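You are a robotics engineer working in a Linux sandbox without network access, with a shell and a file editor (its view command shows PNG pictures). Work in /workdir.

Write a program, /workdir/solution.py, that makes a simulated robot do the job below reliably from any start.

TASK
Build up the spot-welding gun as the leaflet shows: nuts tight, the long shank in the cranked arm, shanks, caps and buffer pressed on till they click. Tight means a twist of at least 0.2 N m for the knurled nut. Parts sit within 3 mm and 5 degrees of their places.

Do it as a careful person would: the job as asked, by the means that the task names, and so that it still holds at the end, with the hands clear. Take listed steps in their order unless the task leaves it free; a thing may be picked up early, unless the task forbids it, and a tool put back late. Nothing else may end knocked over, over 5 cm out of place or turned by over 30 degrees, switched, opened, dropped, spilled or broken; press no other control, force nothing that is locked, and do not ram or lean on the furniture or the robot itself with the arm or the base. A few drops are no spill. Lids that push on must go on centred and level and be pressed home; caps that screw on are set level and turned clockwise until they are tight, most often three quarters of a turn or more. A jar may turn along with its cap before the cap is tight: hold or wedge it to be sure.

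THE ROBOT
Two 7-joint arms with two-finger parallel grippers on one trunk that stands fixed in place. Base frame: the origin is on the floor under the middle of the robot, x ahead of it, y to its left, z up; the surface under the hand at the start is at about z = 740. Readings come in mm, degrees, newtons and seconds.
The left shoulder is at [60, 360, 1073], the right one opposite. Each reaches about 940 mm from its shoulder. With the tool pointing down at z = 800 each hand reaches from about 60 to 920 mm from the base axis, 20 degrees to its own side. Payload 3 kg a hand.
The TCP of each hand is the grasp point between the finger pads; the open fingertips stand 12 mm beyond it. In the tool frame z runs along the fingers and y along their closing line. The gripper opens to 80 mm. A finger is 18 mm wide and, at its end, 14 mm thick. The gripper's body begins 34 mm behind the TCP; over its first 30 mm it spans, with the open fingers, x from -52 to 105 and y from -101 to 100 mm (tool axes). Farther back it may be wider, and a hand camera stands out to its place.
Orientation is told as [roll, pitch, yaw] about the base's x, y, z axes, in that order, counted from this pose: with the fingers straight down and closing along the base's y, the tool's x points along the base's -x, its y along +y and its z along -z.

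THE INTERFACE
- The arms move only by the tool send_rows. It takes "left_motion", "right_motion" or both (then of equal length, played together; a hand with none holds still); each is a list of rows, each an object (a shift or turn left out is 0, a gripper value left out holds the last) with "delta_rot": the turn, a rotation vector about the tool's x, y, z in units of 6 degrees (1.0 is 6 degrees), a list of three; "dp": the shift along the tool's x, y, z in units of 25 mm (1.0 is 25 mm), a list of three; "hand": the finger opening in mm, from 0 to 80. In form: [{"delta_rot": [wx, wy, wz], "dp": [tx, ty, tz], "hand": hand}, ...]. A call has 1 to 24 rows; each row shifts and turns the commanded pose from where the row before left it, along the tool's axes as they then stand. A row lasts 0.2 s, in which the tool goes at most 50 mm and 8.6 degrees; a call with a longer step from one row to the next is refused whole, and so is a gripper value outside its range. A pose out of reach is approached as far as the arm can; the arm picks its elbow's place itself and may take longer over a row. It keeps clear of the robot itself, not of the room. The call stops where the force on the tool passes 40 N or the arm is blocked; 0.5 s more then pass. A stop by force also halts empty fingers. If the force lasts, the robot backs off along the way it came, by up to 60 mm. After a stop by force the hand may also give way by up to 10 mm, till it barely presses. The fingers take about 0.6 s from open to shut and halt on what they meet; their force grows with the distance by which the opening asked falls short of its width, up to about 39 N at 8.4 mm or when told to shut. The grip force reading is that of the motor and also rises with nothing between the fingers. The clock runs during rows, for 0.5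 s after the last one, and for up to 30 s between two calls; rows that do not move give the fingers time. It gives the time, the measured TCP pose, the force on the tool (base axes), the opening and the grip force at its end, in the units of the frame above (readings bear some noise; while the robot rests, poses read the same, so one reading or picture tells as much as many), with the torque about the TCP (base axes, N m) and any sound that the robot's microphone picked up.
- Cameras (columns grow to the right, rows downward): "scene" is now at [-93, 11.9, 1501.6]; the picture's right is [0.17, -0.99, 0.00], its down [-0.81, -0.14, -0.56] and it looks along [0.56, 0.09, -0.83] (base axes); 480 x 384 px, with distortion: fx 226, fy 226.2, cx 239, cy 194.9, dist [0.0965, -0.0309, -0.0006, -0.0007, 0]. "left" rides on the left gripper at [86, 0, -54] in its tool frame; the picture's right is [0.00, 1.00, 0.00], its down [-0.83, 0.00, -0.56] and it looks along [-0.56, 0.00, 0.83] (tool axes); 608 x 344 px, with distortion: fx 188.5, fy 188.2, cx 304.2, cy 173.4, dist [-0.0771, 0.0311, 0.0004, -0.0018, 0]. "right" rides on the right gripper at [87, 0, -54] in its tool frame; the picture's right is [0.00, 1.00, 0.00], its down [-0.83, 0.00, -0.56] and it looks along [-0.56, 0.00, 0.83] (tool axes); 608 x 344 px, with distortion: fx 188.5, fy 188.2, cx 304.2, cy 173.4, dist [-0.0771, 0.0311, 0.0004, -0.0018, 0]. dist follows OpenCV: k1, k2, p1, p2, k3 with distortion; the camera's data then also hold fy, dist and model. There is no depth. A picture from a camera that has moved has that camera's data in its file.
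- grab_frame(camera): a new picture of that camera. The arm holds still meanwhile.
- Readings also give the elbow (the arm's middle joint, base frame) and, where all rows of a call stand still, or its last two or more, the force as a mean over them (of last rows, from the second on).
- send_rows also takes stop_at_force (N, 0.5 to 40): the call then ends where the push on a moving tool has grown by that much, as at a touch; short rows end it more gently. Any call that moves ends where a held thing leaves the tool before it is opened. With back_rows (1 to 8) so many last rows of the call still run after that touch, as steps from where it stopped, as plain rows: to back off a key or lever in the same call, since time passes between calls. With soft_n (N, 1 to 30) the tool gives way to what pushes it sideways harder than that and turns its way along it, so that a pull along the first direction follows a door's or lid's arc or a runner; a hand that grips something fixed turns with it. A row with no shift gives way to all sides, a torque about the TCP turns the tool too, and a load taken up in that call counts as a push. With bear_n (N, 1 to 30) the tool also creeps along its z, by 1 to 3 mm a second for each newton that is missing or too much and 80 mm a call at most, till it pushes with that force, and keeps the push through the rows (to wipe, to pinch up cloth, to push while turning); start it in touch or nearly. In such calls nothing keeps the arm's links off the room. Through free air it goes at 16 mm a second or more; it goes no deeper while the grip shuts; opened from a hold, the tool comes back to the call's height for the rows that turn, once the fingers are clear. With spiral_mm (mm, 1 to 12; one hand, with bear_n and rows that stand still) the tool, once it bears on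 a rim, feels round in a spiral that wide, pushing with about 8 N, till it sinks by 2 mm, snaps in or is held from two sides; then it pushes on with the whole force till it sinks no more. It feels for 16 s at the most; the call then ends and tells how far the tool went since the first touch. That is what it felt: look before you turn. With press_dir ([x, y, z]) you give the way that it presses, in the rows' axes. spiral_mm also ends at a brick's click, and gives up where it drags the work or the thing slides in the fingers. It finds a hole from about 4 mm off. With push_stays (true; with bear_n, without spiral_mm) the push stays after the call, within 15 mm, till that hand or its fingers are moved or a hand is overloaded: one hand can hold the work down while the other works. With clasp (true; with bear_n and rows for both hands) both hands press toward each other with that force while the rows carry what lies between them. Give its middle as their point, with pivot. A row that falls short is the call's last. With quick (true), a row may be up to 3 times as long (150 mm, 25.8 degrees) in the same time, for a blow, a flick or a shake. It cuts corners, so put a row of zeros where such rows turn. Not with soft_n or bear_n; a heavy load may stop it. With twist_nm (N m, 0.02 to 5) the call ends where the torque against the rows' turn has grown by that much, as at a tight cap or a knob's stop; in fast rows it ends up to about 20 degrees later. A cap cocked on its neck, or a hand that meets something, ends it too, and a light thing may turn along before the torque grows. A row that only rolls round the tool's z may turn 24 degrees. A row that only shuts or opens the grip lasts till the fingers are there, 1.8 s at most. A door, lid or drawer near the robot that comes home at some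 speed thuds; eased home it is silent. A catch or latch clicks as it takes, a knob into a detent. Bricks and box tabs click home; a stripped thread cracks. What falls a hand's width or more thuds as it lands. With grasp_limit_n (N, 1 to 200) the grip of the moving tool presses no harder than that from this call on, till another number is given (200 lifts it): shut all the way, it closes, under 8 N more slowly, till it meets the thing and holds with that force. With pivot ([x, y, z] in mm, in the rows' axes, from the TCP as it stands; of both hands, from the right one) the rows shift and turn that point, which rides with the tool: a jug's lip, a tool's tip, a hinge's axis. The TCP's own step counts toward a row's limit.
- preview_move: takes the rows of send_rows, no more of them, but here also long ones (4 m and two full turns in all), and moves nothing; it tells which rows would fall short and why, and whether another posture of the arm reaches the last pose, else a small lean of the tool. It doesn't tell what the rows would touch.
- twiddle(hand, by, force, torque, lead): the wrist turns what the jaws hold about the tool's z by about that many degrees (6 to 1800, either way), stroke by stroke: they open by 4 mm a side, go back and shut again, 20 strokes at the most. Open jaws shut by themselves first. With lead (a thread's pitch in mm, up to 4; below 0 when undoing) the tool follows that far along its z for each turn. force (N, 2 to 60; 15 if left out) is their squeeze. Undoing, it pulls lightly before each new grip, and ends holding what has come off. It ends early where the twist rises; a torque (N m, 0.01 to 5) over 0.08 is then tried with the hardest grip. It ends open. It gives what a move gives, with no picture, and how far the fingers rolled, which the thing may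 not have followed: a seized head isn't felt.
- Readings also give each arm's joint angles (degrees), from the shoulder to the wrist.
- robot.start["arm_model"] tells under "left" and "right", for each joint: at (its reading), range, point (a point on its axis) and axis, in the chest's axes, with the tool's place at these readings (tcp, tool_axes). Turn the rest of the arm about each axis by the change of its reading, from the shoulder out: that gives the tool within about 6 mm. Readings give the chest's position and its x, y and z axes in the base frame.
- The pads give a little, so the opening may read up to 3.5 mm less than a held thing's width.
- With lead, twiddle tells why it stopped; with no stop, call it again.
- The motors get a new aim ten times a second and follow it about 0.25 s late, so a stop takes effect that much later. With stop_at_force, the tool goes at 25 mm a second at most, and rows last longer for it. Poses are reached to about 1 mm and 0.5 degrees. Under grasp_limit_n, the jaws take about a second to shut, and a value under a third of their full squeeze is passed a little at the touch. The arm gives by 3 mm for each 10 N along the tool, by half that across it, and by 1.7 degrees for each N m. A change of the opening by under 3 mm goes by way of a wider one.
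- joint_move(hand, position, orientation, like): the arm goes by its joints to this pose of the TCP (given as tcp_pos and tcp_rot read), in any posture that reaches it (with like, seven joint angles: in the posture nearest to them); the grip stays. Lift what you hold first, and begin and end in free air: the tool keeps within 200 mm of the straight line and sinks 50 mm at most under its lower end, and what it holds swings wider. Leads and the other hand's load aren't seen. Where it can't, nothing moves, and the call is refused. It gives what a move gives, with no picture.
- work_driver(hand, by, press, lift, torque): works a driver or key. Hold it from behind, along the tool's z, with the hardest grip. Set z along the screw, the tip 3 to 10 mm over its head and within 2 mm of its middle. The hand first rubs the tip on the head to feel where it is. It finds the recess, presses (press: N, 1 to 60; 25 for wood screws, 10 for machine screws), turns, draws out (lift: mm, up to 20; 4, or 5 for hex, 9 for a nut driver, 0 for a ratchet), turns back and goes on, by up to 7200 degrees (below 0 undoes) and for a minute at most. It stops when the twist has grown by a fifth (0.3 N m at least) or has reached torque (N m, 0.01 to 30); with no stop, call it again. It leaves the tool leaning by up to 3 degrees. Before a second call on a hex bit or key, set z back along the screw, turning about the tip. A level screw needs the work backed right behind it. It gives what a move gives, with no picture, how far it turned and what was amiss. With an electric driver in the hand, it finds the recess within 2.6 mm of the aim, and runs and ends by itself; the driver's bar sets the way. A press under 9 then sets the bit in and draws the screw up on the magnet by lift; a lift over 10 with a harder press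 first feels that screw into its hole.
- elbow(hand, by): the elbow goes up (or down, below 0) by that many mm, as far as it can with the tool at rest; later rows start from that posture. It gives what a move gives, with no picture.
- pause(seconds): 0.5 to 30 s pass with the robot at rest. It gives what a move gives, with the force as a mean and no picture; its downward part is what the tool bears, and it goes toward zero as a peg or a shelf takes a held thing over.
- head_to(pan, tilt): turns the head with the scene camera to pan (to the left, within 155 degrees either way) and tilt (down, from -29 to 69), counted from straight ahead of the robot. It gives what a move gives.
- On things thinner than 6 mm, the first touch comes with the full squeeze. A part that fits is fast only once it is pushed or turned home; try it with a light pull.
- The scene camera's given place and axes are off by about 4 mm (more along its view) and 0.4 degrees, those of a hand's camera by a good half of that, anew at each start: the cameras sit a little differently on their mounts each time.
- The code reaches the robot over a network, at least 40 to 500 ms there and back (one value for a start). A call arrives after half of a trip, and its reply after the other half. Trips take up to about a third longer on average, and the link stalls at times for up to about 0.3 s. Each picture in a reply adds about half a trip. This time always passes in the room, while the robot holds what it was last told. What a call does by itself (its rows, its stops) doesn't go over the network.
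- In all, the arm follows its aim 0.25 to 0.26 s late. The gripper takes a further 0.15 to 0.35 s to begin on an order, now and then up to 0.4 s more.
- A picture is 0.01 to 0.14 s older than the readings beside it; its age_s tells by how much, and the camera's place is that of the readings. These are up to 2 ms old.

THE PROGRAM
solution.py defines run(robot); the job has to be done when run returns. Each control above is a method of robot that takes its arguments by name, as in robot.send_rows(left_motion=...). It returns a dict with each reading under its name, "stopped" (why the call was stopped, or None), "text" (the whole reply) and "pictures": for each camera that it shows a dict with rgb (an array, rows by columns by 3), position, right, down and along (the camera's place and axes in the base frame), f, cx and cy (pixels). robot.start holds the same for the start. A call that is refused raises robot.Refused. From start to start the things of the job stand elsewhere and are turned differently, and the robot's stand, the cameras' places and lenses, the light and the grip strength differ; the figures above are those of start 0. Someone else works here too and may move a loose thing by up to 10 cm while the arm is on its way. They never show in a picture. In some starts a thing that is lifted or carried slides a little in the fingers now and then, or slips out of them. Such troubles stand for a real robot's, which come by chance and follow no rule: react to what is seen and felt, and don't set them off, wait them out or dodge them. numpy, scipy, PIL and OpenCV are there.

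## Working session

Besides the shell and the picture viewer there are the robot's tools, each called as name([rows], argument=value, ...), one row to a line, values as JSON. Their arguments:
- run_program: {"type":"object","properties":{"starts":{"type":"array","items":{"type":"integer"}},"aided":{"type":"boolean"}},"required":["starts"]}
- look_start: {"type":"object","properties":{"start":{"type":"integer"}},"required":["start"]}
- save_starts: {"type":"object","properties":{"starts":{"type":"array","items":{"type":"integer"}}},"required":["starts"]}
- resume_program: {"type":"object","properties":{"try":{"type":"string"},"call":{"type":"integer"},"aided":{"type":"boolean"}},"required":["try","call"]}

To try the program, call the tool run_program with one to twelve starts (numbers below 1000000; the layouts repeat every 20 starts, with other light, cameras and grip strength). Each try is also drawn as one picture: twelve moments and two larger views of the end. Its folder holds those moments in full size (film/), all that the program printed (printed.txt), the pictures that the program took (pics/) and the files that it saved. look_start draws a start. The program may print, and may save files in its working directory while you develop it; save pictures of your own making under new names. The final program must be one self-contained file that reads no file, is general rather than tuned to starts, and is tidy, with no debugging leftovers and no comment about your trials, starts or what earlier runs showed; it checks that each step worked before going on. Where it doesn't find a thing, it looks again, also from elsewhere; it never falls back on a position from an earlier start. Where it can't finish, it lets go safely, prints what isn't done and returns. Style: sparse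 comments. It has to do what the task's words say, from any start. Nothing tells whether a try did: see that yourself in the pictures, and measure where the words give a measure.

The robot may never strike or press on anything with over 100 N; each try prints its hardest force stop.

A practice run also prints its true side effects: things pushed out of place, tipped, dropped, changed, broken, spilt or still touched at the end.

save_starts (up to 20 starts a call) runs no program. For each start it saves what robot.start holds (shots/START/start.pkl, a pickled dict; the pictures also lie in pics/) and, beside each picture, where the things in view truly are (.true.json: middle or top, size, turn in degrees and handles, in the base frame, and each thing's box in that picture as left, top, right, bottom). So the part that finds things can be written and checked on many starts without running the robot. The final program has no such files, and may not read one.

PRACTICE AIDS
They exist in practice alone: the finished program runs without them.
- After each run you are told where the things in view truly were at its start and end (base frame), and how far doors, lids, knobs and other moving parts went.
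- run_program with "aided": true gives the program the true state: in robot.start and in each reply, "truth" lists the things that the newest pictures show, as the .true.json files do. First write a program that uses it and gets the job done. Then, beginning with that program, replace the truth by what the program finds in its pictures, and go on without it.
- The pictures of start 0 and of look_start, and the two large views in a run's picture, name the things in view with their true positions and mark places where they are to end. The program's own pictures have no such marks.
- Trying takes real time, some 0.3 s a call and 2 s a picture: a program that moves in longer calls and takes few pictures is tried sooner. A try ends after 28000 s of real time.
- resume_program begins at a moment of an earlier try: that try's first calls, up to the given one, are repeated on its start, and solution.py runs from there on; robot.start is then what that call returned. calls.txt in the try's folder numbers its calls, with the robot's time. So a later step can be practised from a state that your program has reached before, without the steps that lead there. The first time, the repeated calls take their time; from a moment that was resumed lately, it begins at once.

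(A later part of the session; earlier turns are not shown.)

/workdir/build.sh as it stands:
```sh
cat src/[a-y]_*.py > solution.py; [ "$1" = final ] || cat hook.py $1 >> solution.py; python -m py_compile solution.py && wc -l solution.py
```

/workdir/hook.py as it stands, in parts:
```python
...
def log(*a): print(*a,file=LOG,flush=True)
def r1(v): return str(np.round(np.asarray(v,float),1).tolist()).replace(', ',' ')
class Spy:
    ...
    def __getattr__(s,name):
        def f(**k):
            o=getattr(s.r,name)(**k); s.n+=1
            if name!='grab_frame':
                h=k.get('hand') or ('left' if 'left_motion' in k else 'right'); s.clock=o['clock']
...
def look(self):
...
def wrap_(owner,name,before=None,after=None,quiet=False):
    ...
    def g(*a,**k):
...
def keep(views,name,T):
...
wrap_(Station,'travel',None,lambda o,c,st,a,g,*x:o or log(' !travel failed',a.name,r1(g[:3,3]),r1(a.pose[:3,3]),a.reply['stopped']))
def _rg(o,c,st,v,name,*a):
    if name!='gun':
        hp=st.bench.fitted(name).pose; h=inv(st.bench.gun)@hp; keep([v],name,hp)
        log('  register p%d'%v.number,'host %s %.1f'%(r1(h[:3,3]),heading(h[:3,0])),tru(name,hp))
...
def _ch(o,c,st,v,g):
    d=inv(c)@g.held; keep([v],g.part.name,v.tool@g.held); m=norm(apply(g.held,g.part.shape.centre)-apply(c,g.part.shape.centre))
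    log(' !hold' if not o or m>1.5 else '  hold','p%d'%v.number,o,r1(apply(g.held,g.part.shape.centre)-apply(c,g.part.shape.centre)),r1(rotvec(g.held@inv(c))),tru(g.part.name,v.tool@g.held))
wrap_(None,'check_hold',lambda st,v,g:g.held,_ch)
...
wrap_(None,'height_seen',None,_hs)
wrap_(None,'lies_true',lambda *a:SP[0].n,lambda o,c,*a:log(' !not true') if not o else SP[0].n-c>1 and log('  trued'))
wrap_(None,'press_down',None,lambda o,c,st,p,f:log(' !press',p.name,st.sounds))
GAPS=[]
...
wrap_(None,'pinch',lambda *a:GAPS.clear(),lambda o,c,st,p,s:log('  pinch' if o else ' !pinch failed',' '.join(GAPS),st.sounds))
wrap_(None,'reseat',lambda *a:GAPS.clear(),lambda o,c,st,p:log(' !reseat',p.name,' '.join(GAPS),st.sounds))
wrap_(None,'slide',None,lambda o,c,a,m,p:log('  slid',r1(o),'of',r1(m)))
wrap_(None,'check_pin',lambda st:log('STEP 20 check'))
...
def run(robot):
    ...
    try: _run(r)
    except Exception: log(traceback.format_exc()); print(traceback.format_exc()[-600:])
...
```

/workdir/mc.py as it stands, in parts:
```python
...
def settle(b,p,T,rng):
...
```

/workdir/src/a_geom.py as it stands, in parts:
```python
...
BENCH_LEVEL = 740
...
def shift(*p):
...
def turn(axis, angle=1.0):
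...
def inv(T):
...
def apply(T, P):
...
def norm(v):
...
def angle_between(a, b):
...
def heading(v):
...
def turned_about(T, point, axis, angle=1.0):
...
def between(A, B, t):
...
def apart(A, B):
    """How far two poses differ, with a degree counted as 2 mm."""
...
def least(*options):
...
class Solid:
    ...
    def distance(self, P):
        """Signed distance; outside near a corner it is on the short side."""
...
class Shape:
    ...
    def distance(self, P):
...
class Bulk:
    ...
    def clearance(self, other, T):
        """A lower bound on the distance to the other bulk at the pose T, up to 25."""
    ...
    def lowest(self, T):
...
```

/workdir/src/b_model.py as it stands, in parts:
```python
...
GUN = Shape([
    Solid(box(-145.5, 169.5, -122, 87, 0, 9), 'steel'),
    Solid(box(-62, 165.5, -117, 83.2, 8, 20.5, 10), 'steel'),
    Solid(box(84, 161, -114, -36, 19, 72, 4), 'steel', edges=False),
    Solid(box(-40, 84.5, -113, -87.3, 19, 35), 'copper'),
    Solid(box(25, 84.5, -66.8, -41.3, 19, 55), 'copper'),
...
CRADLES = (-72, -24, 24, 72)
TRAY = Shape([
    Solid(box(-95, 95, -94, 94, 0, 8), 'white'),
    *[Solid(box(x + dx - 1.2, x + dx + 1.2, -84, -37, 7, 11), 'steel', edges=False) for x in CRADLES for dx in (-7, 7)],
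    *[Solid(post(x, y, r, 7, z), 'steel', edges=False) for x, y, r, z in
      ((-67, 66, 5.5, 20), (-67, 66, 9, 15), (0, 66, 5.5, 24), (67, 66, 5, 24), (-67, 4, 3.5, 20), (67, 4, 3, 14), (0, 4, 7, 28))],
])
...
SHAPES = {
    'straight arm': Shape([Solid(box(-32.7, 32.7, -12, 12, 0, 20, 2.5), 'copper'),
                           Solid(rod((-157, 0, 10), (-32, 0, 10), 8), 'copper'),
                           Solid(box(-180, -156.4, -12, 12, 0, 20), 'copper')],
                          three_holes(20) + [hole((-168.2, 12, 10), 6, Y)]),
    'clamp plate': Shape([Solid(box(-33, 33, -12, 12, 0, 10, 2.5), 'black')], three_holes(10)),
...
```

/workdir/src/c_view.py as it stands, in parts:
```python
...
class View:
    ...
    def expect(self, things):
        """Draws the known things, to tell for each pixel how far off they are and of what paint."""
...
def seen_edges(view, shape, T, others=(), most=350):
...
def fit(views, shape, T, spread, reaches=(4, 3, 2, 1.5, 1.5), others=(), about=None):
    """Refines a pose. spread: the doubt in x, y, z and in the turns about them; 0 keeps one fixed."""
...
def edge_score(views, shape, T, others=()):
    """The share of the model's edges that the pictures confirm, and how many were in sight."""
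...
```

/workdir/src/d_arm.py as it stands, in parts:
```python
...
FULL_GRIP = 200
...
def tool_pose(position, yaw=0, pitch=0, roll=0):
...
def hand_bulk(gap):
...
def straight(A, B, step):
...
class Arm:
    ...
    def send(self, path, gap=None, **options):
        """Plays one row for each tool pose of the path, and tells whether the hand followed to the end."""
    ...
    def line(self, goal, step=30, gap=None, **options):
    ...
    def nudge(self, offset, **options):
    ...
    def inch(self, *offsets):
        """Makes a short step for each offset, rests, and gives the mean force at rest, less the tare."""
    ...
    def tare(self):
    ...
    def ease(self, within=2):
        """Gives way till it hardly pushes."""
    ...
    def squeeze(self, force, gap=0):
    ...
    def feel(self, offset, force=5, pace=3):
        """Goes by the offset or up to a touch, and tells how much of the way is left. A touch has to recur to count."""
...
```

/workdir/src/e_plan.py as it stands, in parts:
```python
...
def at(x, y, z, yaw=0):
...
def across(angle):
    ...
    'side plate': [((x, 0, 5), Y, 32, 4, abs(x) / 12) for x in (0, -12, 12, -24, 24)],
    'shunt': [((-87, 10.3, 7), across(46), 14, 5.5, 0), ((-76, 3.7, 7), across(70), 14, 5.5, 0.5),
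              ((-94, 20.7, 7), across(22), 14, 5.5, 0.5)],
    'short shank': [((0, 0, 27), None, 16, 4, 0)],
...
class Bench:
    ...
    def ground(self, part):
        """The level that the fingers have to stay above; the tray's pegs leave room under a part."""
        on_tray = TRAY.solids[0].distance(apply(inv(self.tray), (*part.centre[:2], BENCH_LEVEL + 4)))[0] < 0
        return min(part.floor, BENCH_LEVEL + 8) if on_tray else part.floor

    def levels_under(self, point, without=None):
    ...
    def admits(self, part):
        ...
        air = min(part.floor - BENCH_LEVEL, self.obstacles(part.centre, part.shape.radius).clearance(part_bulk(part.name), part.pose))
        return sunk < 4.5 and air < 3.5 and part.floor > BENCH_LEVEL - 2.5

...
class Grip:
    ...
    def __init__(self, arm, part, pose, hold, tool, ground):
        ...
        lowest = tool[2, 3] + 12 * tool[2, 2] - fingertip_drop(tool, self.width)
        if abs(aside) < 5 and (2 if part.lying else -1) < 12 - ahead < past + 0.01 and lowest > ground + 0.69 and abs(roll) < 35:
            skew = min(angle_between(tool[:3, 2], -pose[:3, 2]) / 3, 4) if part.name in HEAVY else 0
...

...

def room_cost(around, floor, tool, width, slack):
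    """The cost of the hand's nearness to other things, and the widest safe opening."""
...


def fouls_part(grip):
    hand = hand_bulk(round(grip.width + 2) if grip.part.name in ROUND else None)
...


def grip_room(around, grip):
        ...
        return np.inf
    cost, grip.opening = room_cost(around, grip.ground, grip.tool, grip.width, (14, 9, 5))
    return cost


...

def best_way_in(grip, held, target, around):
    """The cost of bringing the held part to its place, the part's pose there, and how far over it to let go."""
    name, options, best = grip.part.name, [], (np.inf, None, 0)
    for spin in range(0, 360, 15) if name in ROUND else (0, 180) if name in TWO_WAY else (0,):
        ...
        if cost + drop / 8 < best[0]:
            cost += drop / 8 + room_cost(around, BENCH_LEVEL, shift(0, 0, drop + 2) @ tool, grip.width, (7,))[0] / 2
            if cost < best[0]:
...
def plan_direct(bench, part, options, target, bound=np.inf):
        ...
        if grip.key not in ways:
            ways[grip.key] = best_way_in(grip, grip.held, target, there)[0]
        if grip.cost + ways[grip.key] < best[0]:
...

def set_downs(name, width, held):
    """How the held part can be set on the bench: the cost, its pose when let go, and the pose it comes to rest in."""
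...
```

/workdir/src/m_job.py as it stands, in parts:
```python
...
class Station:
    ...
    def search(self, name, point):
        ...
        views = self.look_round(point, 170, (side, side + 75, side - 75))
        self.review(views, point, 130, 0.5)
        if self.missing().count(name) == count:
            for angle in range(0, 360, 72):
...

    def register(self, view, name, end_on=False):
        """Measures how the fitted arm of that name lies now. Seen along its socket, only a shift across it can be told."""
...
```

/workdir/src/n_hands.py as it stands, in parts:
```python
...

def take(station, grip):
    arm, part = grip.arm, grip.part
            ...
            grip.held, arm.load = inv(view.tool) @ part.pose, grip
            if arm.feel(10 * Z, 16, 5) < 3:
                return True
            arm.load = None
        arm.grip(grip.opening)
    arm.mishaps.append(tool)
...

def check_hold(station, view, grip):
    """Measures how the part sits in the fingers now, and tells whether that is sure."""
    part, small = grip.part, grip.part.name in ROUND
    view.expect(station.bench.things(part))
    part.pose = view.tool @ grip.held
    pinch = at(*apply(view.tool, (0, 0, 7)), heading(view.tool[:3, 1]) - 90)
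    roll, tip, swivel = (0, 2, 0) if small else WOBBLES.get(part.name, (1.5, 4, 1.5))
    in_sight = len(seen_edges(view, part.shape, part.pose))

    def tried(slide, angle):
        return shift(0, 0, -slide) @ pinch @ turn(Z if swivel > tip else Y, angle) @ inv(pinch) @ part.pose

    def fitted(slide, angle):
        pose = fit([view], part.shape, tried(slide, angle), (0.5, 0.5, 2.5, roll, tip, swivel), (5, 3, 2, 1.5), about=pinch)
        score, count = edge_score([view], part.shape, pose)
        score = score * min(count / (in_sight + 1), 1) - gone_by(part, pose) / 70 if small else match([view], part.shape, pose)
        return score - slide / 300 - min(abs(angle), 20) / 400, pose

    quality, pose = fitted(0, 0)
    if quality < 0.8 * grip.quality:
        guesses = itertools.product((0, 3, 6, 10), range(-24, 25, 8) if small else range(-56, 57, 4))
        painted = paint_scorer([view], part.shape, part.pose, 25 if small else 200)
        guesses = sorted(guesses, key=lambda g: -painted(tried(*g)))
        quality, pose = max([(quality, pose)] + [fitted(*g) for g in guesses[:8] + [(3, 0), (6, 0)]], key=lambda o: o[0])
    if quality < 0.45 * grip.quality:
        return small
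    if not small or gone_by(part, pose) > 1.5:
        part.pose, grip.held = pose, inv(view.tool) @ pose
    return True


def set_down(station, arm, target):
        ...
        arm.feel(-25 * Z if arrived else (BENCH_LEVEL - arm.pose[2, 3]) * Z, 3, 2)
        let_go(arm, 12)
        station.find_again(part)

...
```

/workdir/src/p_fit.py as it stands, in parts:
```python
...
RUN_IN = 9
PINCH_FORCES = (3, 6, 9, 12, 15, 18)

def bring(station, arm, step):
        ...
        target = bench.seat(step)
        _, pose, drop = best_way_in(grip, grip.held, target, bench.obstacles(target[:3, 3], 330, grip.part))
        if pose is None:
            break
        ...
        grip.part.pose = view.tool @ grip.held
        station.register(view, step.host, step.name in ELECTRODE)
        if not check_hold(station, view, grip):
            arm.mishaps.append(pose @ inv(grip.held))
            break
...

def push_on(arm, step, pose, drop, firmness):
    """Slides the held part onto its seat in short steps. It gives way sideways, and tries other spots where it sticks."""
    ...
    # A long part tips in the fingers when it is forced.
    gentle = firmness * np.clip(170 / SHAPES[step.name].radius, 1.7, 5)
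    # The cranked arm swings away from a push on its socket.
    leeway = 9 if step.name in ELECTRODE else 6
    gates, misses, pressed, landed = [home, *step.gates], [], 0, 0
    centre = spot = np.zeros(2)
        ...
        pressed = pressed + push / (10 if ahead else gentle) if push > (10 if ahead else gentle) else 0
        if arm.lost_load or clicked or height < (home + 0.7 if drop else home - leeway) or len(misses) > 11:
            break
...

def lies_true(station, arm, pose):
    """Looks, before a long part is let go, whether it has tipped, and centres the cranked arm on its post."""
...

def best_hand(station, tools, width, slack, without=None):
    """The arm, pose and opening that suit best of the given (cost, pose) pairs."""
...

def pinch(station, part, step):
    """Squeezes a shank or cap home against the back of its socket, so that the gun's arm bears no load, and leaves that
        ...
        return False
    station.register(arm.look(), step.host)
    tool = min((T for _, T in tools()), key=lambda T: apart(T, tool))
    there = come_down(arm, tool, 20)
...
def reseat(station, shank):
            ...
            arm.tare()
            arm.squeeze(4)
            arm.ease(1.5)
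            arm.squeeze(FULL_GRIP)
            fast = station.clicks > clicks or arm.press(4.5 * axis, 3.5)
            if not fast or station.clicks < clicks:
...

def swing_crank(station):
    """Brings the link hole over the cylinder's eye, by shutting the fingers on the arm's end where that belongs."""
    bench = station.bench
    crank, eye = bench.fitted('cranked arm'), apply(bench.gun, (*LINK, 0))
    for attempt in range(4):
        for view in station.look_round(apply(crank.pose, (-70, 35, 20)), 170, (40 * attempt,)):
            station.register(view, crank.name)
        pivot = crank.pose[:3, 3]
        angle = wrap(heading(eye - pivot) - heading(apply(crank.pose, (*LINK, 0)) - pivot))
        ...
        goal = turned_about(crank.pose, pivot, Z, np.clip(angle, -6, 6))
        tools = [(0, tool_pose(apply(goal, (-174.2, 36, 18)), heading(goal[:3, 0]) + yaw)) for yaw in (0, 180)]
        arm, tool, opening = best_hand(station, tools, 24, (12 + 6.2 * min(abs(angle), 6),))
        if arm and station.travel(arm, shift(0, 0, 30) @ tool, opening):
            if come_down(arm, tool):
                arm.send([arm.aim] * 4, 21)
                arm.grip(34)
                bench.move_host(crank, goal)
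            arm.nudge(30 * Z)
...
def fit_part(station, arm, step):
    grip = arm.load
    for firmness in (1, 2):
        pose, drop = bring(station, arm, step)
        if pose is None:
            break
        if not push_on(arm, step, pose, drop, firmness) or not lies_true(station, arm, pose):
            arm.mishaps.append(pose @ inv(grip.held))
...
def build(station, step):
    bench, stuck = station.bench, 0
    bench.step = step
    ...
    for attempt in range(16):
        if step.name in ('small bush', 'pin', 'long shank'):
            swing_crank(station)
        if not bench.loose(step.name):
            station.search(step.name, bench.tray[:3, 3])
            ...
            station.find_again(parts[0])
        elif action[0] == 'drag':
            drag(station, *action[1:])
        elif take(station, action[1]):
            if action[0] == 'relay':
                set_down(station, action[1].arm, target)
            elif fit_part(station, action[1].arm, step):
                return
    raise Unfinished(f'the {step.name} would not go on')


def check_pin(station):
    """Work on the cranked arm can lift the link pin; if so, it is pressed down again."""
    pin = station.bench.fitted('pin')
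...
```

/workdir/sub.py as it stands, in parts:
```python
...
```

View /workdir/v/a.png

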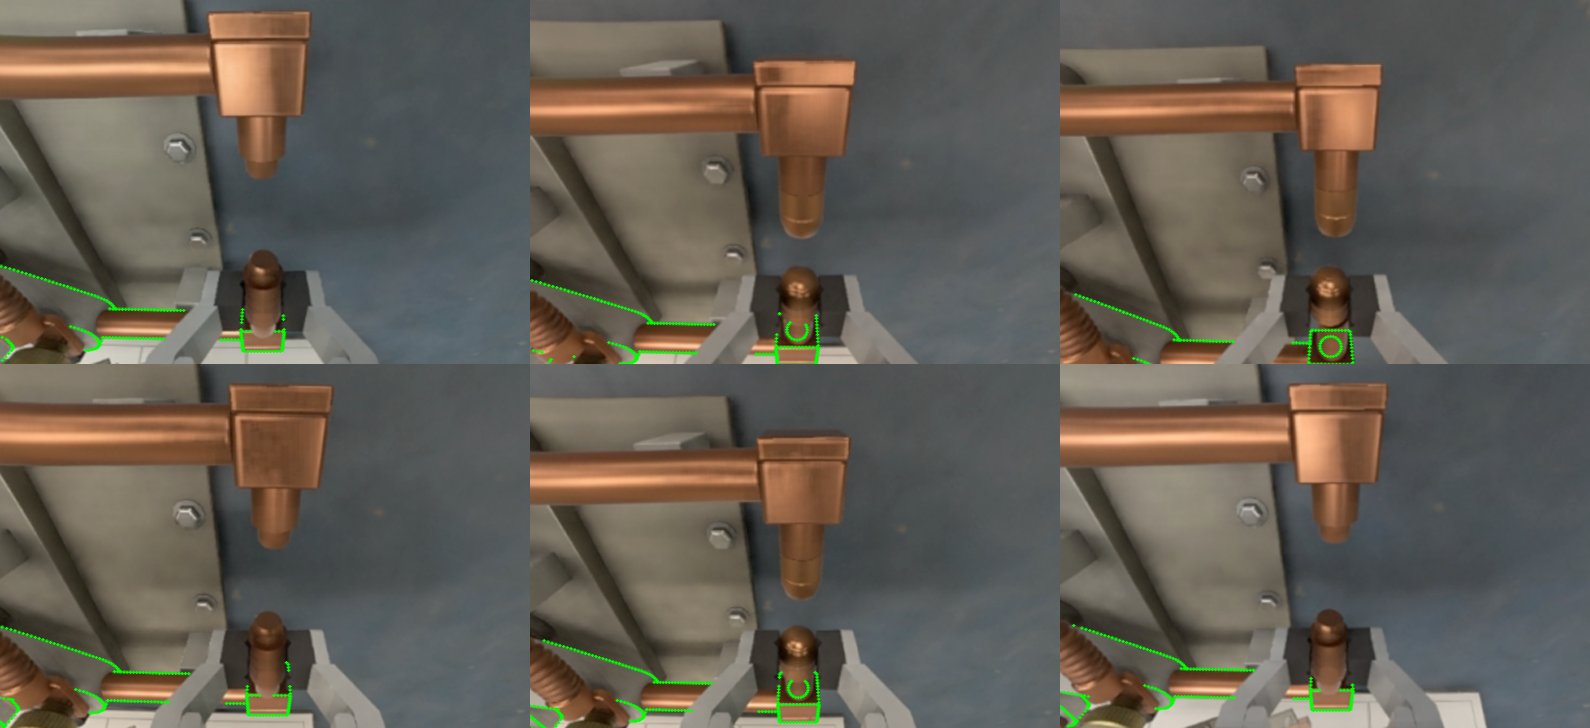

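```bash
cd /workdir && cat > e1.py <<'E'
from sub import *
# ---- planning
sub('src/e_plan.py',"""    'shunt': [((-87, 10.3, 7), across(46), 14, 5.5, 0), ((-76, 3.7, 7), across(70), 14, 5.5, 0.5),
              ((-94, 20.7, 7), across(22), 14, 5.5, 0.5)],""","""    'shunt': [((-87, 10.3, 7), across(44), 16, 5.5, 0), ((-76, 3.7, 7), across(69), 14, 5.5, 0.7),
              ((-94, 20.7, 7), across(25.5), 15, 5.5, 1.5)],""")
sub('src/e_plan.py',"""        \"\"\"The level that the fingers have to stay above; the tray's pegs leave room under a part.\"\"\"
        on_tray = TRAY.solids[0].distance(apply(inv(self.tray), (*part.centre[:2], BENCH_LEVEL + 4)))[0] < 0
        return min(part.floor, BENCH_LEVEL + 8) if on_tray else part.floor
""","""        \"\"\"The level that the fingers have to stay above: the tray's pegs leave room under a part, its cradles take some.\"\"\"
        point = apply(inv(self.tray), (*part.centre[:2], BENCH_LEVEL + 4))
        if TRAY.solids[0].distance(point)[0] > 0:
            return part.floor
        in_cradle = part.lying and abs(point[1] + 60) < 32 and min(abs(point[0] - x) for x in CRADLES) < 4
        return BENCH_LEVEL + 11 if in_cradle else min(part.floor, BENCH_LEVEL + 8)
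""")
sub('src/e_plan.py',"""        if abs(aside) < 5 and (2 if part.lying else -1) < 12 - ahead < past + 0.01 and lowest > ground + 0.69 and abs(roll) < 35:""",
"""        least_past = 2 - 5 * abs(tool[2, 0]) if part.lying else -1
        if abs(aside) < 5 and least_past < 12 - ahead < past + 0.01 and lowest > ground + 0.69 and abs(roll) < 35:""")
between('src/e_plan.py',"def room_cost(","def fouls_part",'''def room_cost(around, floor, tool, width, slack, give=0):
    """The cost of the hand's nearness to other things, and the widest safe opening."""
    best = np.inf, width + slack[-1]
    if hand_bulk(None).lowest(tool) > floor + 3:
        for extra in slack:
            cost = crowding(hand_room(around, tool, width + extra, 1 - give) + give) + (slack[0] - extra) / 6
            best = min(best, (cost, width + extra))
            if cost < 0.5:
                break
    return best


''')
sub('src/e_plan.py',"""    cost, grip.opening = room_cost(around, grip.ground, grip.tool, grip.width, (14, 9, 5))
    return cost
""","""    cost, grip.opening = room_cost(around, grip.ground, grip.tool, grip.width, (14, 9, 5))
    return cost if cost < np.inf and around.clearance(hand_bulk(round(grip.width)), grip.tool) > 0 else np.inf
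""")
sub('src/e_plan.py',"def best_way_in(grip, held, target, around):","def best_way_in(grip, target, around, give=0):")
sub('src/e_plan.py',"    name, options, best = grip.part.name, [], (np.inf, None, 0)","    name, held, options, best = grip.part.name, grip.held, [], (np.inf, None, 0)")
sub('src/e_plan.py',"shift(0, 0, drop + 2) @ tool, grip.width, (7,))[0] / 2","shift(0, 0, drop + 2) @ tool, grip.width, (7,), give)[0] / 2")
sub('src/e_plan.py',"best_way_in(grip, grip.held, target, there)[0]","best_way_in(grip, target, there)[0]")
sub('src/e_plan.py',"""        return sunk < 4.5 and air < 3.5 and part.floor > BENCH_LEVEL - 2.5""",
"""        inside = any(other.shape.distance(apply(inv(other.pose), part.centre))[0] < 0 for other in self.parts if other.step)
        return sunk < 4.5 and air < 3.5 and part.floor > BENCH_LEVEL - 2.5 and not inside""")
# ---- station
between('src/m_job.py',"    def register(",None,'''    def register(self, views, name):
        """Measures how the fitted arm of that name lies now."""
        if name != 'gun':
            host = self.bench.fitted(name)
            for view in views:
                view.expect(self.bench.things(host))
            poses = [fit(views, host.shape, host.pose @ turn(Z, a), (0.5, 0.3, 0, 0, 0, 1.7), (7, 5, 3, 2, 1.5), about=host.pose)
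                     for a in (0, -1.7, 1.7, -3.4, 3.4)]
            pose = max(poses, key=lambda T: match(views, host.shape, T))
            if edge_score(views, host.shape, pose)[1] > 100:
                self.bench.move_host(host, pose)
''')
sub('src/m_job.py',"""        self.review(views, point, 130, 0.5)
""","""        for host in self.bench.parts:
            if host.step and host.name == 'cranked arm' and norm(host.centre - point) < 200:
                self.register(views, host.name)
        self.review(views, point, 130, 0.5)
""")
# ---- hands
sub('src/n_hands.py',"""            if arm.feel(10 * Z, 16, 5) < 3:
                return True
            arm.load = None
""","""            if arm.feel(10 * Z, 16, 5) < 3 and not weighs_too_much(arm):
                return True
            arm.feel(tool[:3, 3] - arm.pose[:3, 3], 5)
            arm.load = None
""")
sub('src/n_hands.py',"def take(station, grip):",'''def weighs_too_much(arm):
    """Whether something else has come up with a small part."""
    if arm.load.part.name not in ROUND or arm.force[2] > -1.8:
        return False
    arm.inch()
    return arm.force[2] < -2.2


def take(station, grip):''')
between('src/n_hands.py',"def check_hold(","def set_down",'''def check_hold(station, view, grip):
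    """Measures how the part sits in the fingers now. Gives the quality of that, as a share of the best so far."""
    part, small = grip.part, grip.part.name in ROUND
    view.expect(station.bench.things(part))
    part.pose = view.tool @ grip.held
    pinch = at(*apply(view.tool, (0, 0, 7)), heading(view.tool[:3, 1]) - 90)
    roll, tip, swivel = (0, 2 * (part.name not in ELECTRODE), 0) if small else WOBBLES.get(part.name, (1.5, 4, 1.5))
    in_sight = len(seen_edges(view, part.shape, part.pose))

    def tried(slide, angle):
        return shift(0, 0, -slide) @ pinch @ turn(Z if swivel > tip else Y, angle) @ inv(pinch) @ part.pose

    def fitted(slide, angle):
        pose = fit([view], part.shape, tried(slide, angle), (0.5, 0.5, 2.5, roll, tip, swivel), (5, 3, 2, 1.5, 1.5), about=pinch)
        score, count = edge_score([view], part.shape, pose)
        score = score * min(count / (in_sight + 1), 1) - gone_by(part, pose) / 70 if small else match([view], part.shape, pose)
        return score - slide / 300 - min(abs(angle), 20) / 400, pose

    quality, pose = max((fitted(0, angle) for angle in ((0, 2, -2, 4, -4, 6, -6) if swivel > tip else (0,))), key=lambda o: o[0])
    if quality < 0.8 * grip.quality:
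        guesses = itertools.product((0, 3, 6, 10), (0,) if not tip else range(-24, 25, 8) if small else range(-56, 57, 4))
        painted = paint_scorer([view], part.shape, part.pose, 25 if small else 200)
        guesses = sorted(guesses, key=lambda g: -painted(tried(*g)))
        quality, pose = max([(quality, pose)] + [fitted(*g) for g in guesses[:8] + [(3, 0), (6, 0)]], key=lambda o: o[0])
    share = quality / max(grip.quality, 0.01)
    if share > 0.45 and (not small or gone_by(part, pose) > 1.5):
        part.pose, grip.held, grip.quality = pose, inv(view.tool) @ pose, max(quality, grip.quality)
    return share


''')
sub('src/n_hands.py',"""        let_go(arm, 12)
""","""        girth = 2 * norm(part.shape.points[:, :2]).max() if part.name in ROUND else 0
        let_go(arm, 12 + max(girth - grip.width, 0))
""")
# ---- fitting
sub('src/p_fit.py',"PINCH_FORCES = (3, 6, 9, 12, 15, 18)","PINCH_FORCES = (6, 9, 12, 15, 18)\nCAP_DROOP = 1.6")
sub('src/p_fit.py',"""        _, pose, drop = best_way_in(grip, grip.held, target, bench.obstacles(target[:3, 3], 330, grip.part))
""","""        around = bench.obstacles(target[:3, 3], 330, grip.part)
        _, pose, drop = least(best_way_in(grip, target, around), (99, *best_way_in(grip, target, around, 2)[1:]))
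""")
sub('src/p_fit.py',"""        station.register(view, step.host, step.name in ELECTRODE)
        if not check_hold(station, view, grip):
""","""        station.register([view], step.host)
        if check_hold(station, view, grip) < 0.45 and step.name not in ROUND or step.name == 'shunt' and grip.quality < 0.5:
""")
sub('src/p_fit.py',"""    gentle = firmness * np.clip(170 / SHAPES[step.name].radius, 1.7, 5)
    # The cranked arm swings away from a push on its socket.
    leeway = 9 if step.name in ELECTRODE else 6
""","""    gentle, leeway = firmness * np.clip(170 / SHAPES[step.name].radius, 1.7, 5), 6
    if swings_away(step):
        gentle, leeway = 3, 14
""")
sub('src/p_fit.py',"def push_on(",'''def swings_away(step):
    return step.name in ELECTRODE and step.host == 'cranked arm'


def push_on(''')
sub('src/p_fit.py',"or len(misses) > 11:","or len(misses) > 8:")
between('src/p_fit.py',"def lies_true(","def best_hand",'''def lies_true(station, arm, step, pose):
    """Looks, before letting go, whether a long part has tipped, or the cranked arm has only been pushed aside."""
    grip = arm.load
    if swings_away(step) and station.clicks < 1:
        view = arm.look()
        grip.part.pose = view.tool @ grip.held
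        station.register([view], step.host)
        return (inv(station.bench.seat(step)) @ grip.part.pose)[2, 3] < step.gates[0] - 2.2
    if step.name not in HEAVY:
        return True
    share = check_hold(station, arm.look(), grip)
    off = inv(pose) @ grip.part.pose
    return off[2, 3] < 4 and angle_between(off[:3, 2], Z) < 5 and (share > 0.88 or step.name != 'shunt')


''')
between('src/p_fit.py',"def pinch(","def swing_crank",'''def lift_tip(arm, seat, back, height):
    """Rolls the pinching hand about the socket's back, so that the other finger lifts what it presses on."""
    arm.send([turned_about(arm.aim, apply(seat, back * Z), np.cross(seat[:3, 2], Z), np.degrees(height / arm.gap))] * 3)


def pinch(station, part, step, loosened):
    """Squeezes a shank or cap home against the back of its socket, so that the gun's arm bears no load. A joint that has
    popped loose sags, and clicks again as it is lifted straight. Tells whether the part was there."""
    bench = station.bench
    back = (inv(step.seat) @ SOCKETS[step.host])[2, 3] - 8.7
    width = part.shape.points[:, 2].max() - back - 0.7
    opening = min(width + 13, 80)

    def tools():
        seat = bench.seat(step)
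        middle = apply(seat, (0, 0, back + width / 2 + 0.8))
        return [((pitch / 28) ** 2, tool_pose(middle, heading(seat[:3, 2]) + side, pitch) @ shift(0, 0, -6))
                for side in (90, -90) for pitch in PITCHES[:7]]

    arm, tool, _ = best_hand(station, tools(), opening, (0,), part)
    if arm is None or not station.travel(arm, shift(0, 0, 35) @ tool, opening):
        return False
    station.register([arm.look()], step.host)
    tool, seat = min((T for _, T in tools()), key=lambda T: apart(T, tool)), bench.seat(step)
    there = come_down(arm, tool, 20)
    if there:
        arm.tare()
        heard = len(arm.sounds)
        arm.squeeze(FULL_GRIP, width + 0.4)
        arm.ease(1.5)
        if part.name == 'cap' and not loosened and not arm.sounds[heard:]:
            lift_tip(arm, seat, back, CAP_DROOP)
        for force in PINCH_FORCES[:1 if loosened else None]:
            if there and station.clicks < 1 and 'snap' not in arm.sounds[heard:]:
                arm.squeeze(force)
                there = arm.gap > width - 4
        for _ in range(10 if loosened and there else 0):
            if station.clicks < 1 and 'snap' not in arm.sounds[heard:]:
                lift_tip(arm, seat, back, 0.65)
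        arm.squeeze(FULL_GRIP, opening)
        arm.line(tool)
    arm.nudge(35 * Z)
    return there


def click_home(station, part, step):
    """Presses till this step has brought one more click than pops; a cap may knock its shank loose."""
    if step.name not in ELECTRODE:
        for _ in range(3):
            if station.clicks < 1:
                press_down(station, part, 14)
        return station.clicks > 0
    others = [p for p in station.bench.parts if p.name in ELECTRODE and p.step and p.step.host != step.host]
    for attempt in range(8):
        if station.clicks > 0:
            break
        if attempt == 4 and others and 'pop' in station.sounds:
            other = max(others, key=lambda p: p.name == 'cap')
            pinch(station, other, other.step, True)
        elif not pinch(station, part, step, attempt % 3 > 0 and 'pop' in station.sounds):
            return False
    return station.clicks > 0


def hub_error(station, view):
    """Measures the cranked arm against the post in the same picture. Gives its seat there and how far it is off."""
    bench = station.bench
    crank, seat = bench.fitted('cranked arm'), bench.seat(MOUNTING['cranked arm'])
    view.expect(bench.things(crank))
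    poses = [fit([view], crank.shape, crank.pose @ turn(Z, a), (2, 2, 0, 0, 0, 3), (7, 5, 3, 2, 1.5), about=crank.pose) for a in (0, -2.5, 2.5)]
    crank.pose = max(poses, key=lambda T: match([view], crank.shape, T))
    gun = fit([view.expect(bench.things()[1:])], GUN, bench.gun, (1, 1, 0, 0, 0, 0), (3, 2, 1.5, 1.5))
    seat = gun @ inv(bench.gun) @ seat
    return seat, norm((seat - crank.pose)[:2, 3])


def centre_hub(station, within):
    """Centres the cranked arm's hole on the post, so that the bush finds room between the two."""
    crank = station.bench.fitted('cranked arm')

    def tools():
        return [(cost + abs(s - 40) / 8, tool_pose(apply(crank.pose, s * across(151) + 17 * Z), heading(crank.pose[:3, 0]) + yaw))
                for s in (40, 44, 36) for cost, yaw in ((0, 151), (1, -29))]

    arm, tool, opening = best_hand(station, tools(), 33, (9, 6), crank)
    if arm is None or not station.travel(arm, shift(0, 0, 35) @ tool, opening):
        return
    if hub_error(station, arm.look())[1] > within:
        if come_down(arm, min((T for _, T in tools()), key=lambda T: apart(T, tool))):
            arm.grip(0)
            for _ in range(3):
                view = arm.look()
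                seat, error = hub_error(station, view)
                if error < 0.7:
                    break
                held = inv(view.tool) @ crank.pose
                arm.settle(shift(1.5 * Z) @ seat @ inv(held), 0.5, held[:3, 3])
                arm.settle(seat @ inv(held), 0.5, held[:3, 3])
                crank.pose = seat
            arm.grip(opening)
        arm.nudge(35 * Z)


''')
sub('src/p_fit.py',"""def swing_crank(station):
    \"\"\"Brings the link hole over the cylinder's eye, by shutting the fingers on the arm's end where that belongs.\"\"\"
""","""def swing_crank(station):
    \"\"\"Brings the link hole over the cylinder's eye, by shutting the fingers on the arm's end where that belongs.\"\"\"
""")
sub('src/p_fit.py',"""        for view in station.look_round(apply(crank.pose, (-70, 35, 20)), 170, (40 * attempt,)):
            station.register(view, crank.name)
""","""        station.register(station.look_round(apply(crank.pose, (-70, 35, 20)), 170, (40 * attempt,)), crank.name)
""")
sub('src/p_fit.py',"station.register(arm.look(), step.host)\n            place","station.register([arm.look()], step.host)\n            place")
sub('src/p_fit.py',"""    for firmness in (1, 2):
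""","""    for firmness in (1,) if step.name in ('large bush', 'shunt') else (1, 2):
""")
sub('src/p_fit.py',"not lies_true(station, arm, pose):","not lies_true(station, arm, step, pose):")
sub('src/p_fit.py',"""        if step.name in ('small bush', 'pin', 'long shank'):
            swing_crank(station)
""","""        if step.name == 'large bush' and station.hub_in_doubt:
            centre_hub(station, 0.8 if attempt else 1.3)
        if step.name in ('small bush', 'pin'):
            swing_crank(station)
""")
E
python e1.py && grep -n "def least" -A4 src/a_geom.py; grep -n "ELECTRODE =" src/*.py
```

```text
95:def least(*options):
96-    return min(options, key=lambda o: o[0])
97-
98-
99-def climb(cost, start, vary, rounds):
src/k_steps.py:33:ELECTRODE = {'short shank', 'long shank', 'cap'}
```

```bash
cd /workdir && cat > e2.py <<'E'
from sub import *
sub('src/p_fit.py',"def pinch(station, part, step, loosened):","def pinch(station, part, step):")
between('src/p_fit.py',"        arm.squeeze(FULL_GRIP, width + 0.4)","        arm.squeeze(FULL_GRIP, opening)",'''        arm.squeeze(4, width + 0.4)
        arm.ease(1.5)
        if part.name == 'cap' and not arm.sounds[heard:]:
            lift_tip(arm, seat, back, CAP_DROOP)
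        for force in PINCH_FORCES:
            if there and not arm.sounds[heard:]:
                arm.squeeze(force)
                there = arm.gap > width - 4
        if there and not arm.sounds[heard:] and 'pop' in arm.sounds:
            arm.squeeze(6)
            for _ in range(9):
                if not arm.sounds[heard:]:
                    lift_tip(arm, seat, back, 0.65)
''')
between('src/p_fit.py',"def click_home(","def hub_error",'''def click_home(station, part, step):
    """Presses till this step has brought one more click than pops; a cap may knock its shank loose."""
    for _ in range(6 if step.name in ELECTRODE else 3):
        if station.clicks > 0:
            break
        if step.name not in ELECTRODE:
            press_down(station, part, 14)
        elif not pinch(station, part, step):
            return False
    return station.clicks > 0


''')
sub('src/p_fit.py',"""by shutting the fingers on the arm's end where that belongs.""","""by gently shutting the fingers on the arm's rod where that belongs.""")
sub('src/p_fit.py',"apply(goal, (-174.2, 36, 18))","apply(goal, (-148, 36, 18))")
sub('src/p_fit.py',"best_hand(station, tools, 24, (12 + 6.2 * min(abs(angle), 6),))","best_hand(station, tools, 16, (12 + 5.2 * min(abs(angle), 6),), crank)")
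sub('src/p_fit.py',"""                arm.send([arm.aim] * 4, 21)
                arm.grip(34)
""","""                arm.squeeze(4)
                arm.squeeze(4)
                arm.squeeze(FULL_GRIP, opening)
""")
sub('src/p_fit.py',"""        if step.name == 'large bush' and station.hub_in_doubt:
            centre_hub(station, 0.8 if attempt else 1.3)
""","")
sub('src/p_fit.py',"""        elif action[0] == 'drag':
            drag(station, *action[1:])
        elif take(station, action[1]):
            if action[0] == 'relay':
                set_down(station, action[1].arm, target)
            elif fit_part(station, action[1].arm, step):
                return
""","""        elif action[0] == 'drag':
            drag(station, *action[1:])
        elif action[0] == 'relay':
            if take(station, action[1]):
                set_down(station, action[1].arm, target)
        else:
            if step.name == 'large bush':
                centre_hub(station, 0.8 if tried else 1.3)
            tried = True
            if take(station, action[1]) and fit_part(station, action[1].arm, step):
                return
""")
sub('src/p_fit.py',"bench, stuck = station.bench, 0","bench, stuck, tried = station.bench, 0, False")
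sub('src/p_fit.py',"""        check_pin(station)
    except""","""        swing_crank(station)
        check_pin(station)
    except""")
# hook
sub('hook.py',"""def _rg(o,c,st,v,name,*a):
    if name!='gun':
        hp=st.bench.fitted(name).pose; h=inv(st.bench.gun)@hp; keep([v],name,hp)""","""def _rg(o,c,st,vs,name):
    if name!='gun' and vs:
        v=vs[-1]; hp=st.bench.fitted(name).pose; h=inv(st.bench.gun)@hp; keep([v],name,hp)""")
sub('hook.py',"log(' !hold' if not o or m>1.5 else '  hold','p%d'%v.number,o,","log(' !hold' if o<.45 or m>2.5 else '  hold','p%d'%v.number,'%.2f/%.2f'%(o,g.quality),")
sub('hook.py',"lambda o,c,*a:log(' !not true') if not o else SP[0].n-c>1 and log('  trued'))","lambda o,c,st,a,s,p:log(' !not true' if not o else '  true',r1((inv(st.bench.seat(s))@a.load.part.pose)[:3,3])) if not o or swings_away(s) else 0)")
sub('hook.py',"""wrap_(None,'reseat',lambda *a:GAPS.clear(),lambda o,c,st,p:log(' !reseat',p.name,' '.join(GAPS),st.sounds))
""","""wrap_(None,'lift_tip',None,lambda o,c,a,s,b,h:GAPS.append('^%.1f%s'%(h,a.reply.get('heard') and '*' or '')))
wrap_(None,'hub_error',None,lambda o,c,st,v:log('  hub p%d'%v.number,r1((inv(o[0])@st.bench.fitted('cranked arm').pose)[:2,3]),'%.1f'%heading((inv(o[0])@st.bench.fitted('cranked arm').pose)[:3,0])))
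wrap_(None,'weighs_too_much',None,lambda o,c,a:o and log(' !heavy',a.force))
LIMIT=[3000]
class TooLong(Exception): pass
""")
sub('hook.py',"            o=getattr(s.r,name)(**k); s.n+=1\n","            if s.clock>LIMIT[0]: raise TooLong()\n            o=getattr(s.r,name)(**k); s.n+=1\n")
sub('hook.py',"    except Exception: log(traceback","    except TooLong: log(' !TOO LONG'); print('too long')\n    except Exception: log(traceback")
E
python e2.py && cat > x10.py <<'E'

LIMIT[0]=1550
INP=[0]
def _pb2(st,p,s):
    global CAP_DROOP
    INP[0]=p.name=='cap'; k=int(abs(st.robot.start['left_tcp_pos'][0])*10+abs(st.robot.start['right_tcp_pos'][1])*10)+2*(s.host!='straight arm')
    CAP_DROOP=(0.9,1.5,2.1,2.7)[k%4]; INP[1:]=[st.bench.seat(s)]
wrap_(None,'pinch',_pb2,lambda *a:INP.__setitem__(0,0))
def _obs(tag):
    def f(o,c,a,*x):
        if INP[0]:
            ax=INP[1][:3,2]; side=np.cross(ax,Z); pic=tag=='lift' or x[0] in (4,200) or a.reply.get('heard')
            s='   . %s %s gap %.1f gf %.1f Fax %.1f Fz %.1f M %.2f roll %.1f z %.1f %s'%(tag,x[-1] if tag=='lift' else x[0],a.gap,a.reply[a.name+'_gripper_force'],(a.force-a.rest)@ax,(a.force-a.rest)[2],a.reply[a.name+'_moment']@side,np.degrees(np.arcsin(a.pose[2,1]*np.sign(a.pose[:3,1]@ax))),a.pose[2,3]-INP[1][2,3],a.reply.get('heard') or '')
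            if pic: s+=' p%d'%a.look().number
            log(s)
    return f
wrap_(None,'lift_tip',None,_obs('lift')); wrap_(Arm,'squeeze',None,_obs('sq'))
def _run(robot):
    station=Station(robot); station.survey()
    try:
        for k in (0,1,2,16,18,4,6,7,8,9,13,17,19): build(station,STEPS[k])
        log('STEP 21 end'); swing_crank(station); check_pin(station)
    except Unfinished as e: print(e); log(' !unfinished',e)
E
sh build.sh && sed -n 1,200p fake.py | cut -c1-170 | head -70
```

```text
2653 solution.py
"a crude stand-in for the robot, to try the program's logic offline: python fake.py START [fault=step ...]"
from dry import *
import os
COL={'bench':(61,70,80),'steel':(120,120,120),'white':(215,215,215),'silver':(165,165,165),'grey':(105,105,105),'black':(30,30,30),'copper':(149,100,74),'brass':(139,120,
BOR={'nut':[(0,0,4.9)],'washer':[(0,0,6.8)],'sleeve':[(0,0,6.6)],'large bush':[(0,0,6.4)],'small bush':[(0,0,4.5)],'side plate':[(-32,0,6.5),(32,0,6.5)],'cranked arm':[(0
BOR={id(SHAPES[k]):v for k,v in BOR.items()}
class Fake:
    class Refused(Exception): pass
    def __init__(s,k,faults):
        s.b,_=bench_for(k); s.start=pickle.load(open(f'/workdir/shots/{k}/start.pkl','rb')); s.state={a:b for a,b in s.start.items() if a!='pictures'}
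        s.T={a.name:a.pose for a in fake_arms(k)}; s.C=dict(s.T); s.F={h:0*Z for h in s.T}; s.clicked=False; s.held={}; s.faults=faults; s.turned=0; s.k=0; s.rays={}; s.c
        for n in s.T:
            v=View(s.start['pictures'][n]); s.cam[n]=inv(s.T[n])@v.T
    def seat(s): return s.b.seat(STEPS[s.k])
    def over(s,P):
        if s.k>19: return None
        l=(inv(s.seat())@P)[:3,3]
        return l[2] if norm(l[:2])<3 and -12<l[2]<STEPS[s.k].gates[0]+1 else None
    def contact(s,h,T,o):
        "the way out of a contact, in mm"
        p,H=s.held.get(h,(None,None)); st=STEPS[min(s.k,19)]
        if p:
            z=s.over(T@H)
            if z is not None and 'twist_nm' not in o:
                lim=THREAD-s.turned/288 if st.fixing=='screw' else 1.5 if st.fixing=='click' and not s.clicked else 0
                if st.fixing=='click' and not s.clicked and (lim-z)*3.3>(10 if st.name=='cap' else 5): s.clicked=True; s.heard='snap'; lim=0
                return max(lim-z,0)*s.seat()[:3,2]
            return max(0,739.8-apply(T@H,p.shape.points)[:,2].min())*Z
        if s.state[h+'_finger_gap']<5:
            for q in s.b.loose():
                d=hand_bulk(0).clearance(part_bulk(q.name),inv(T)@q.pose) if norm(q.centre-T[:3,3])<90 else 9
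                if d<0 and apply(T,(0,0,12))[2]>q.centre[2]+0.3*(q.centre[2]-q.floor): s.on=q; return -d*Z
            for q in s.b.parts:
                if q.step and q.step.fixing=='click':
                    L=apply(inv(q.pose)@T,level_grid(-9,9,0,14,12,1).reshape(-1,3).tolist()+level_grid(-9,9,0,14,6,1).reshape(-1,3).tolist()); top=q.shape.points[:,2].max
                    if len(L) and L[:,2].min()<top: return (top-L[:,2].min())*q.pose[:3,2]
        return 0*Z
    def joint_move(s,hand,position,orientation,like):
        s.T[hand]=s.C[hand]=tool_pose(position,orientation[2]); return s.send_rows(**{hand+'_motion':[{'dp':[0,0,0],'delta_rot':[0,0,0]}]})
    def drop(s,p,d=(0,0,0)):
        t=angle_between(p.pose[:3,2],Z); r=min(RESTS.get(p.name,(0,)),key=lambda r:abs(r-t))
        if p.name in ROUND: p.pose=shift(p.centre*(1,1,0)+(0,0,740)+d)@standing(p.name,(r,heading(p.pose[:3,2])+90))
        else: p.pose=at(*(p.pose[:3,3]+d),heading(p.pose[:3,0]))
        p.pose=on_bench(p.shape,p.pose,max(s.b.levels_under(p.centre,p)))
    def fault(s,n):
        if s.faults.get(n)==s.k: s.faults.pop(n); print('FAULT',n); return True
    def send_rows(s,left_motion=None,right_motion=None,**o):
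        h='left' if left_motion else 'right'; rows=left_motion or right_motion; stop=heard=None; assert 0<len(rows)<25
        for r in rows:
            d,w=25*np.array(r['dp']),6*np.array(r['delta_rot'])
            if norm(d)>50 or norm(w)>(24 if norm(w[:2])<1e-3 and norm(d)<1e-3 else 8.6): raise s.Refused(f'row {d} {w}')
        s.heard=None; F0=norm(s.F[h])
        for r in rows:
            d,w=25*np.array(r['dp']),6*np.array(r['delta_rot']); A=s.C[h]; B=A@shift(d)@turn(w); n=int(norm(d))+1; s.state['clock']+=0.2
            for i in range(n):
                s.on=None; s.C[h]=between(A,B,(i+1)/n); out=s.contact(h,s.C[h],o); T=shift(out)@s.C[h]; s.F[h]=3.3*out; p,H=s.held.get(h,(None,None))
                if norm(s.F[h])-F0>o.get('stop_at_force',40): stop='touch'
                if p and norm(d)+norm(w)>0.01:
                    if 'twist_nm' in o:
                        if s.turned>2150+(25 if o['twist_nm']>.2 else 0): stop='twist'; s.turned+=1000*(o['twist_nm']>.2); break
                        s.turned+=w[2]/n
                    p.pose=T@H
                    if T[2,3]>800 and norm(p.centre[:2]-apply(s.b.gun,(0,-20,0))[:2])>210 and norm(d[:2])>5:
                        if s.fault('drop'): s.drop(p,(-15,10,0)); del s.held[h]; s.state[h+'_finger_gap']=0; stop='left'; s.T[h]=T; break
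                    if T[2,3]>800 and norm(d[:2])>5 and s.fault('slide'): s.held[h]=p,shift(0,0,4)@H
                elif not p and s.state[h+'_finger_gap']<5:
                    if s.on and out[2]>0.5: s.on.pose=shift((T-s.T[h])[:3,3]*(1,1,0))@s.on.pose
                    elif not s.on:
                        for q in s.b.loose():
                            if norm(q.centre-T[:3,3])<50 and hand_bulk(0).clearance(part_bulk(q.name),inv(T)@q.pose)<0: q.pose=shift((T-s.T[h])[:3,3]*(1,1,0))@q.pose
```

```bash
cd /workdir && export OMP_NUM_THREADS=1 PYTHONPATH=.:$PYTHONPATH; cat dry.py | cut -c1-200 | tail -22; sed -n 70,120p fake.py | cut -c1-220 | grep -n -E "gap|hook|exec" | head -20; (timeout 560 python fake.py 3 > o1/fake3.txt 2>&1; tail -5 o1/fake3.txt; python lg.py f3 a | tail -60 | cut -c1-150)
```

```text
            if st.name in HEAVY and p.name!=st.name and b.headroom(p,[(SHAPES[st.name],target)])<4:
                tg=b.gun@shift(0,0,100); c,g=plan_relay(b,arms,p,grips(b,arms,p),tg)
                o.append(f'{k} early {p.name} {c:.1f}')
                if g: p.pose=best_set_down(b,arms,g,g.held,tg,lambda:onward_cost(b,arms,p,tg))[2]
        for tries in range(5):
            ps=b.loose(st.name); t1=time.time()
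            c,a=choose(b,arms,ps,target); dt=time.time()-t1; slow=' %.0fs'%dt if dt>5 else ''
            if a is None or c==np.inf: o.append(f'**{k} {st.name} FAIL**'); p=ps[0]; break
            if a[0]=='fit':
                p=a[1].part
                if c>6.5 or loud: o.append(f'{k} {st.name} {c:.1f} {desc(a[1])}{slow}')
                break
            if a[0]=='relay':
                g=a[1]; p=g.part; c2,T,rest=best_set_down(b,arms,g,g.held,target,lambda:onward_cost(b,arms,p,target)); p.pose=rest
                o.append(f'{k} {st.name} relay {c:.1f} {desc(g)} t{angle_between(T[:3,2],Z):.0f}{slow}')
            else:
                p=a[1]; p.pose=shift(a[4])@p.pose; o.append(f'{k} {st.name} drag {c:.1f} {a[2].name[0]} {a[4][:2].round().astype(int).tolist()} {a[5]}{slow}')
        else: o.append('**LOOP**')
        p.pose=target; p.step=st
    print(s,'%.0fs'%(time.time()-t),' | '.join(o),flush=True); return b,arms
if __name__=='__main__':
    for s in sys.argv[1:]: dry(int(s))
7:                if p and g>s.state[h+'_finger_gap']+1:
16:                    g0=s.state[h+'_finger_gap']; s.state[h+'_finger_gap']=g
20:                            s.state[h+'_finger_gap']=[46,59,60.2,73.2][[y is last.step for y in STEPS].index(True)-16]
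27:                                q.pose=shift(-l[1]*T[:3,1]*(1,1,0))@q.pose; s.held[h]=q,inv(T)@q.pose; s.state[h+'_finger_gap']=wd-0.8
39:            v.T=s.T[camera]@s.cam[camera]; things=things+[(hand_shape(round(s.state[camera+'_finger_gap'])+1),s.T[camera])]bash: o1/fake3.txt: Not a directory
tail: cannot open 'o1/fake3.txt' for reading: Not a directory
```

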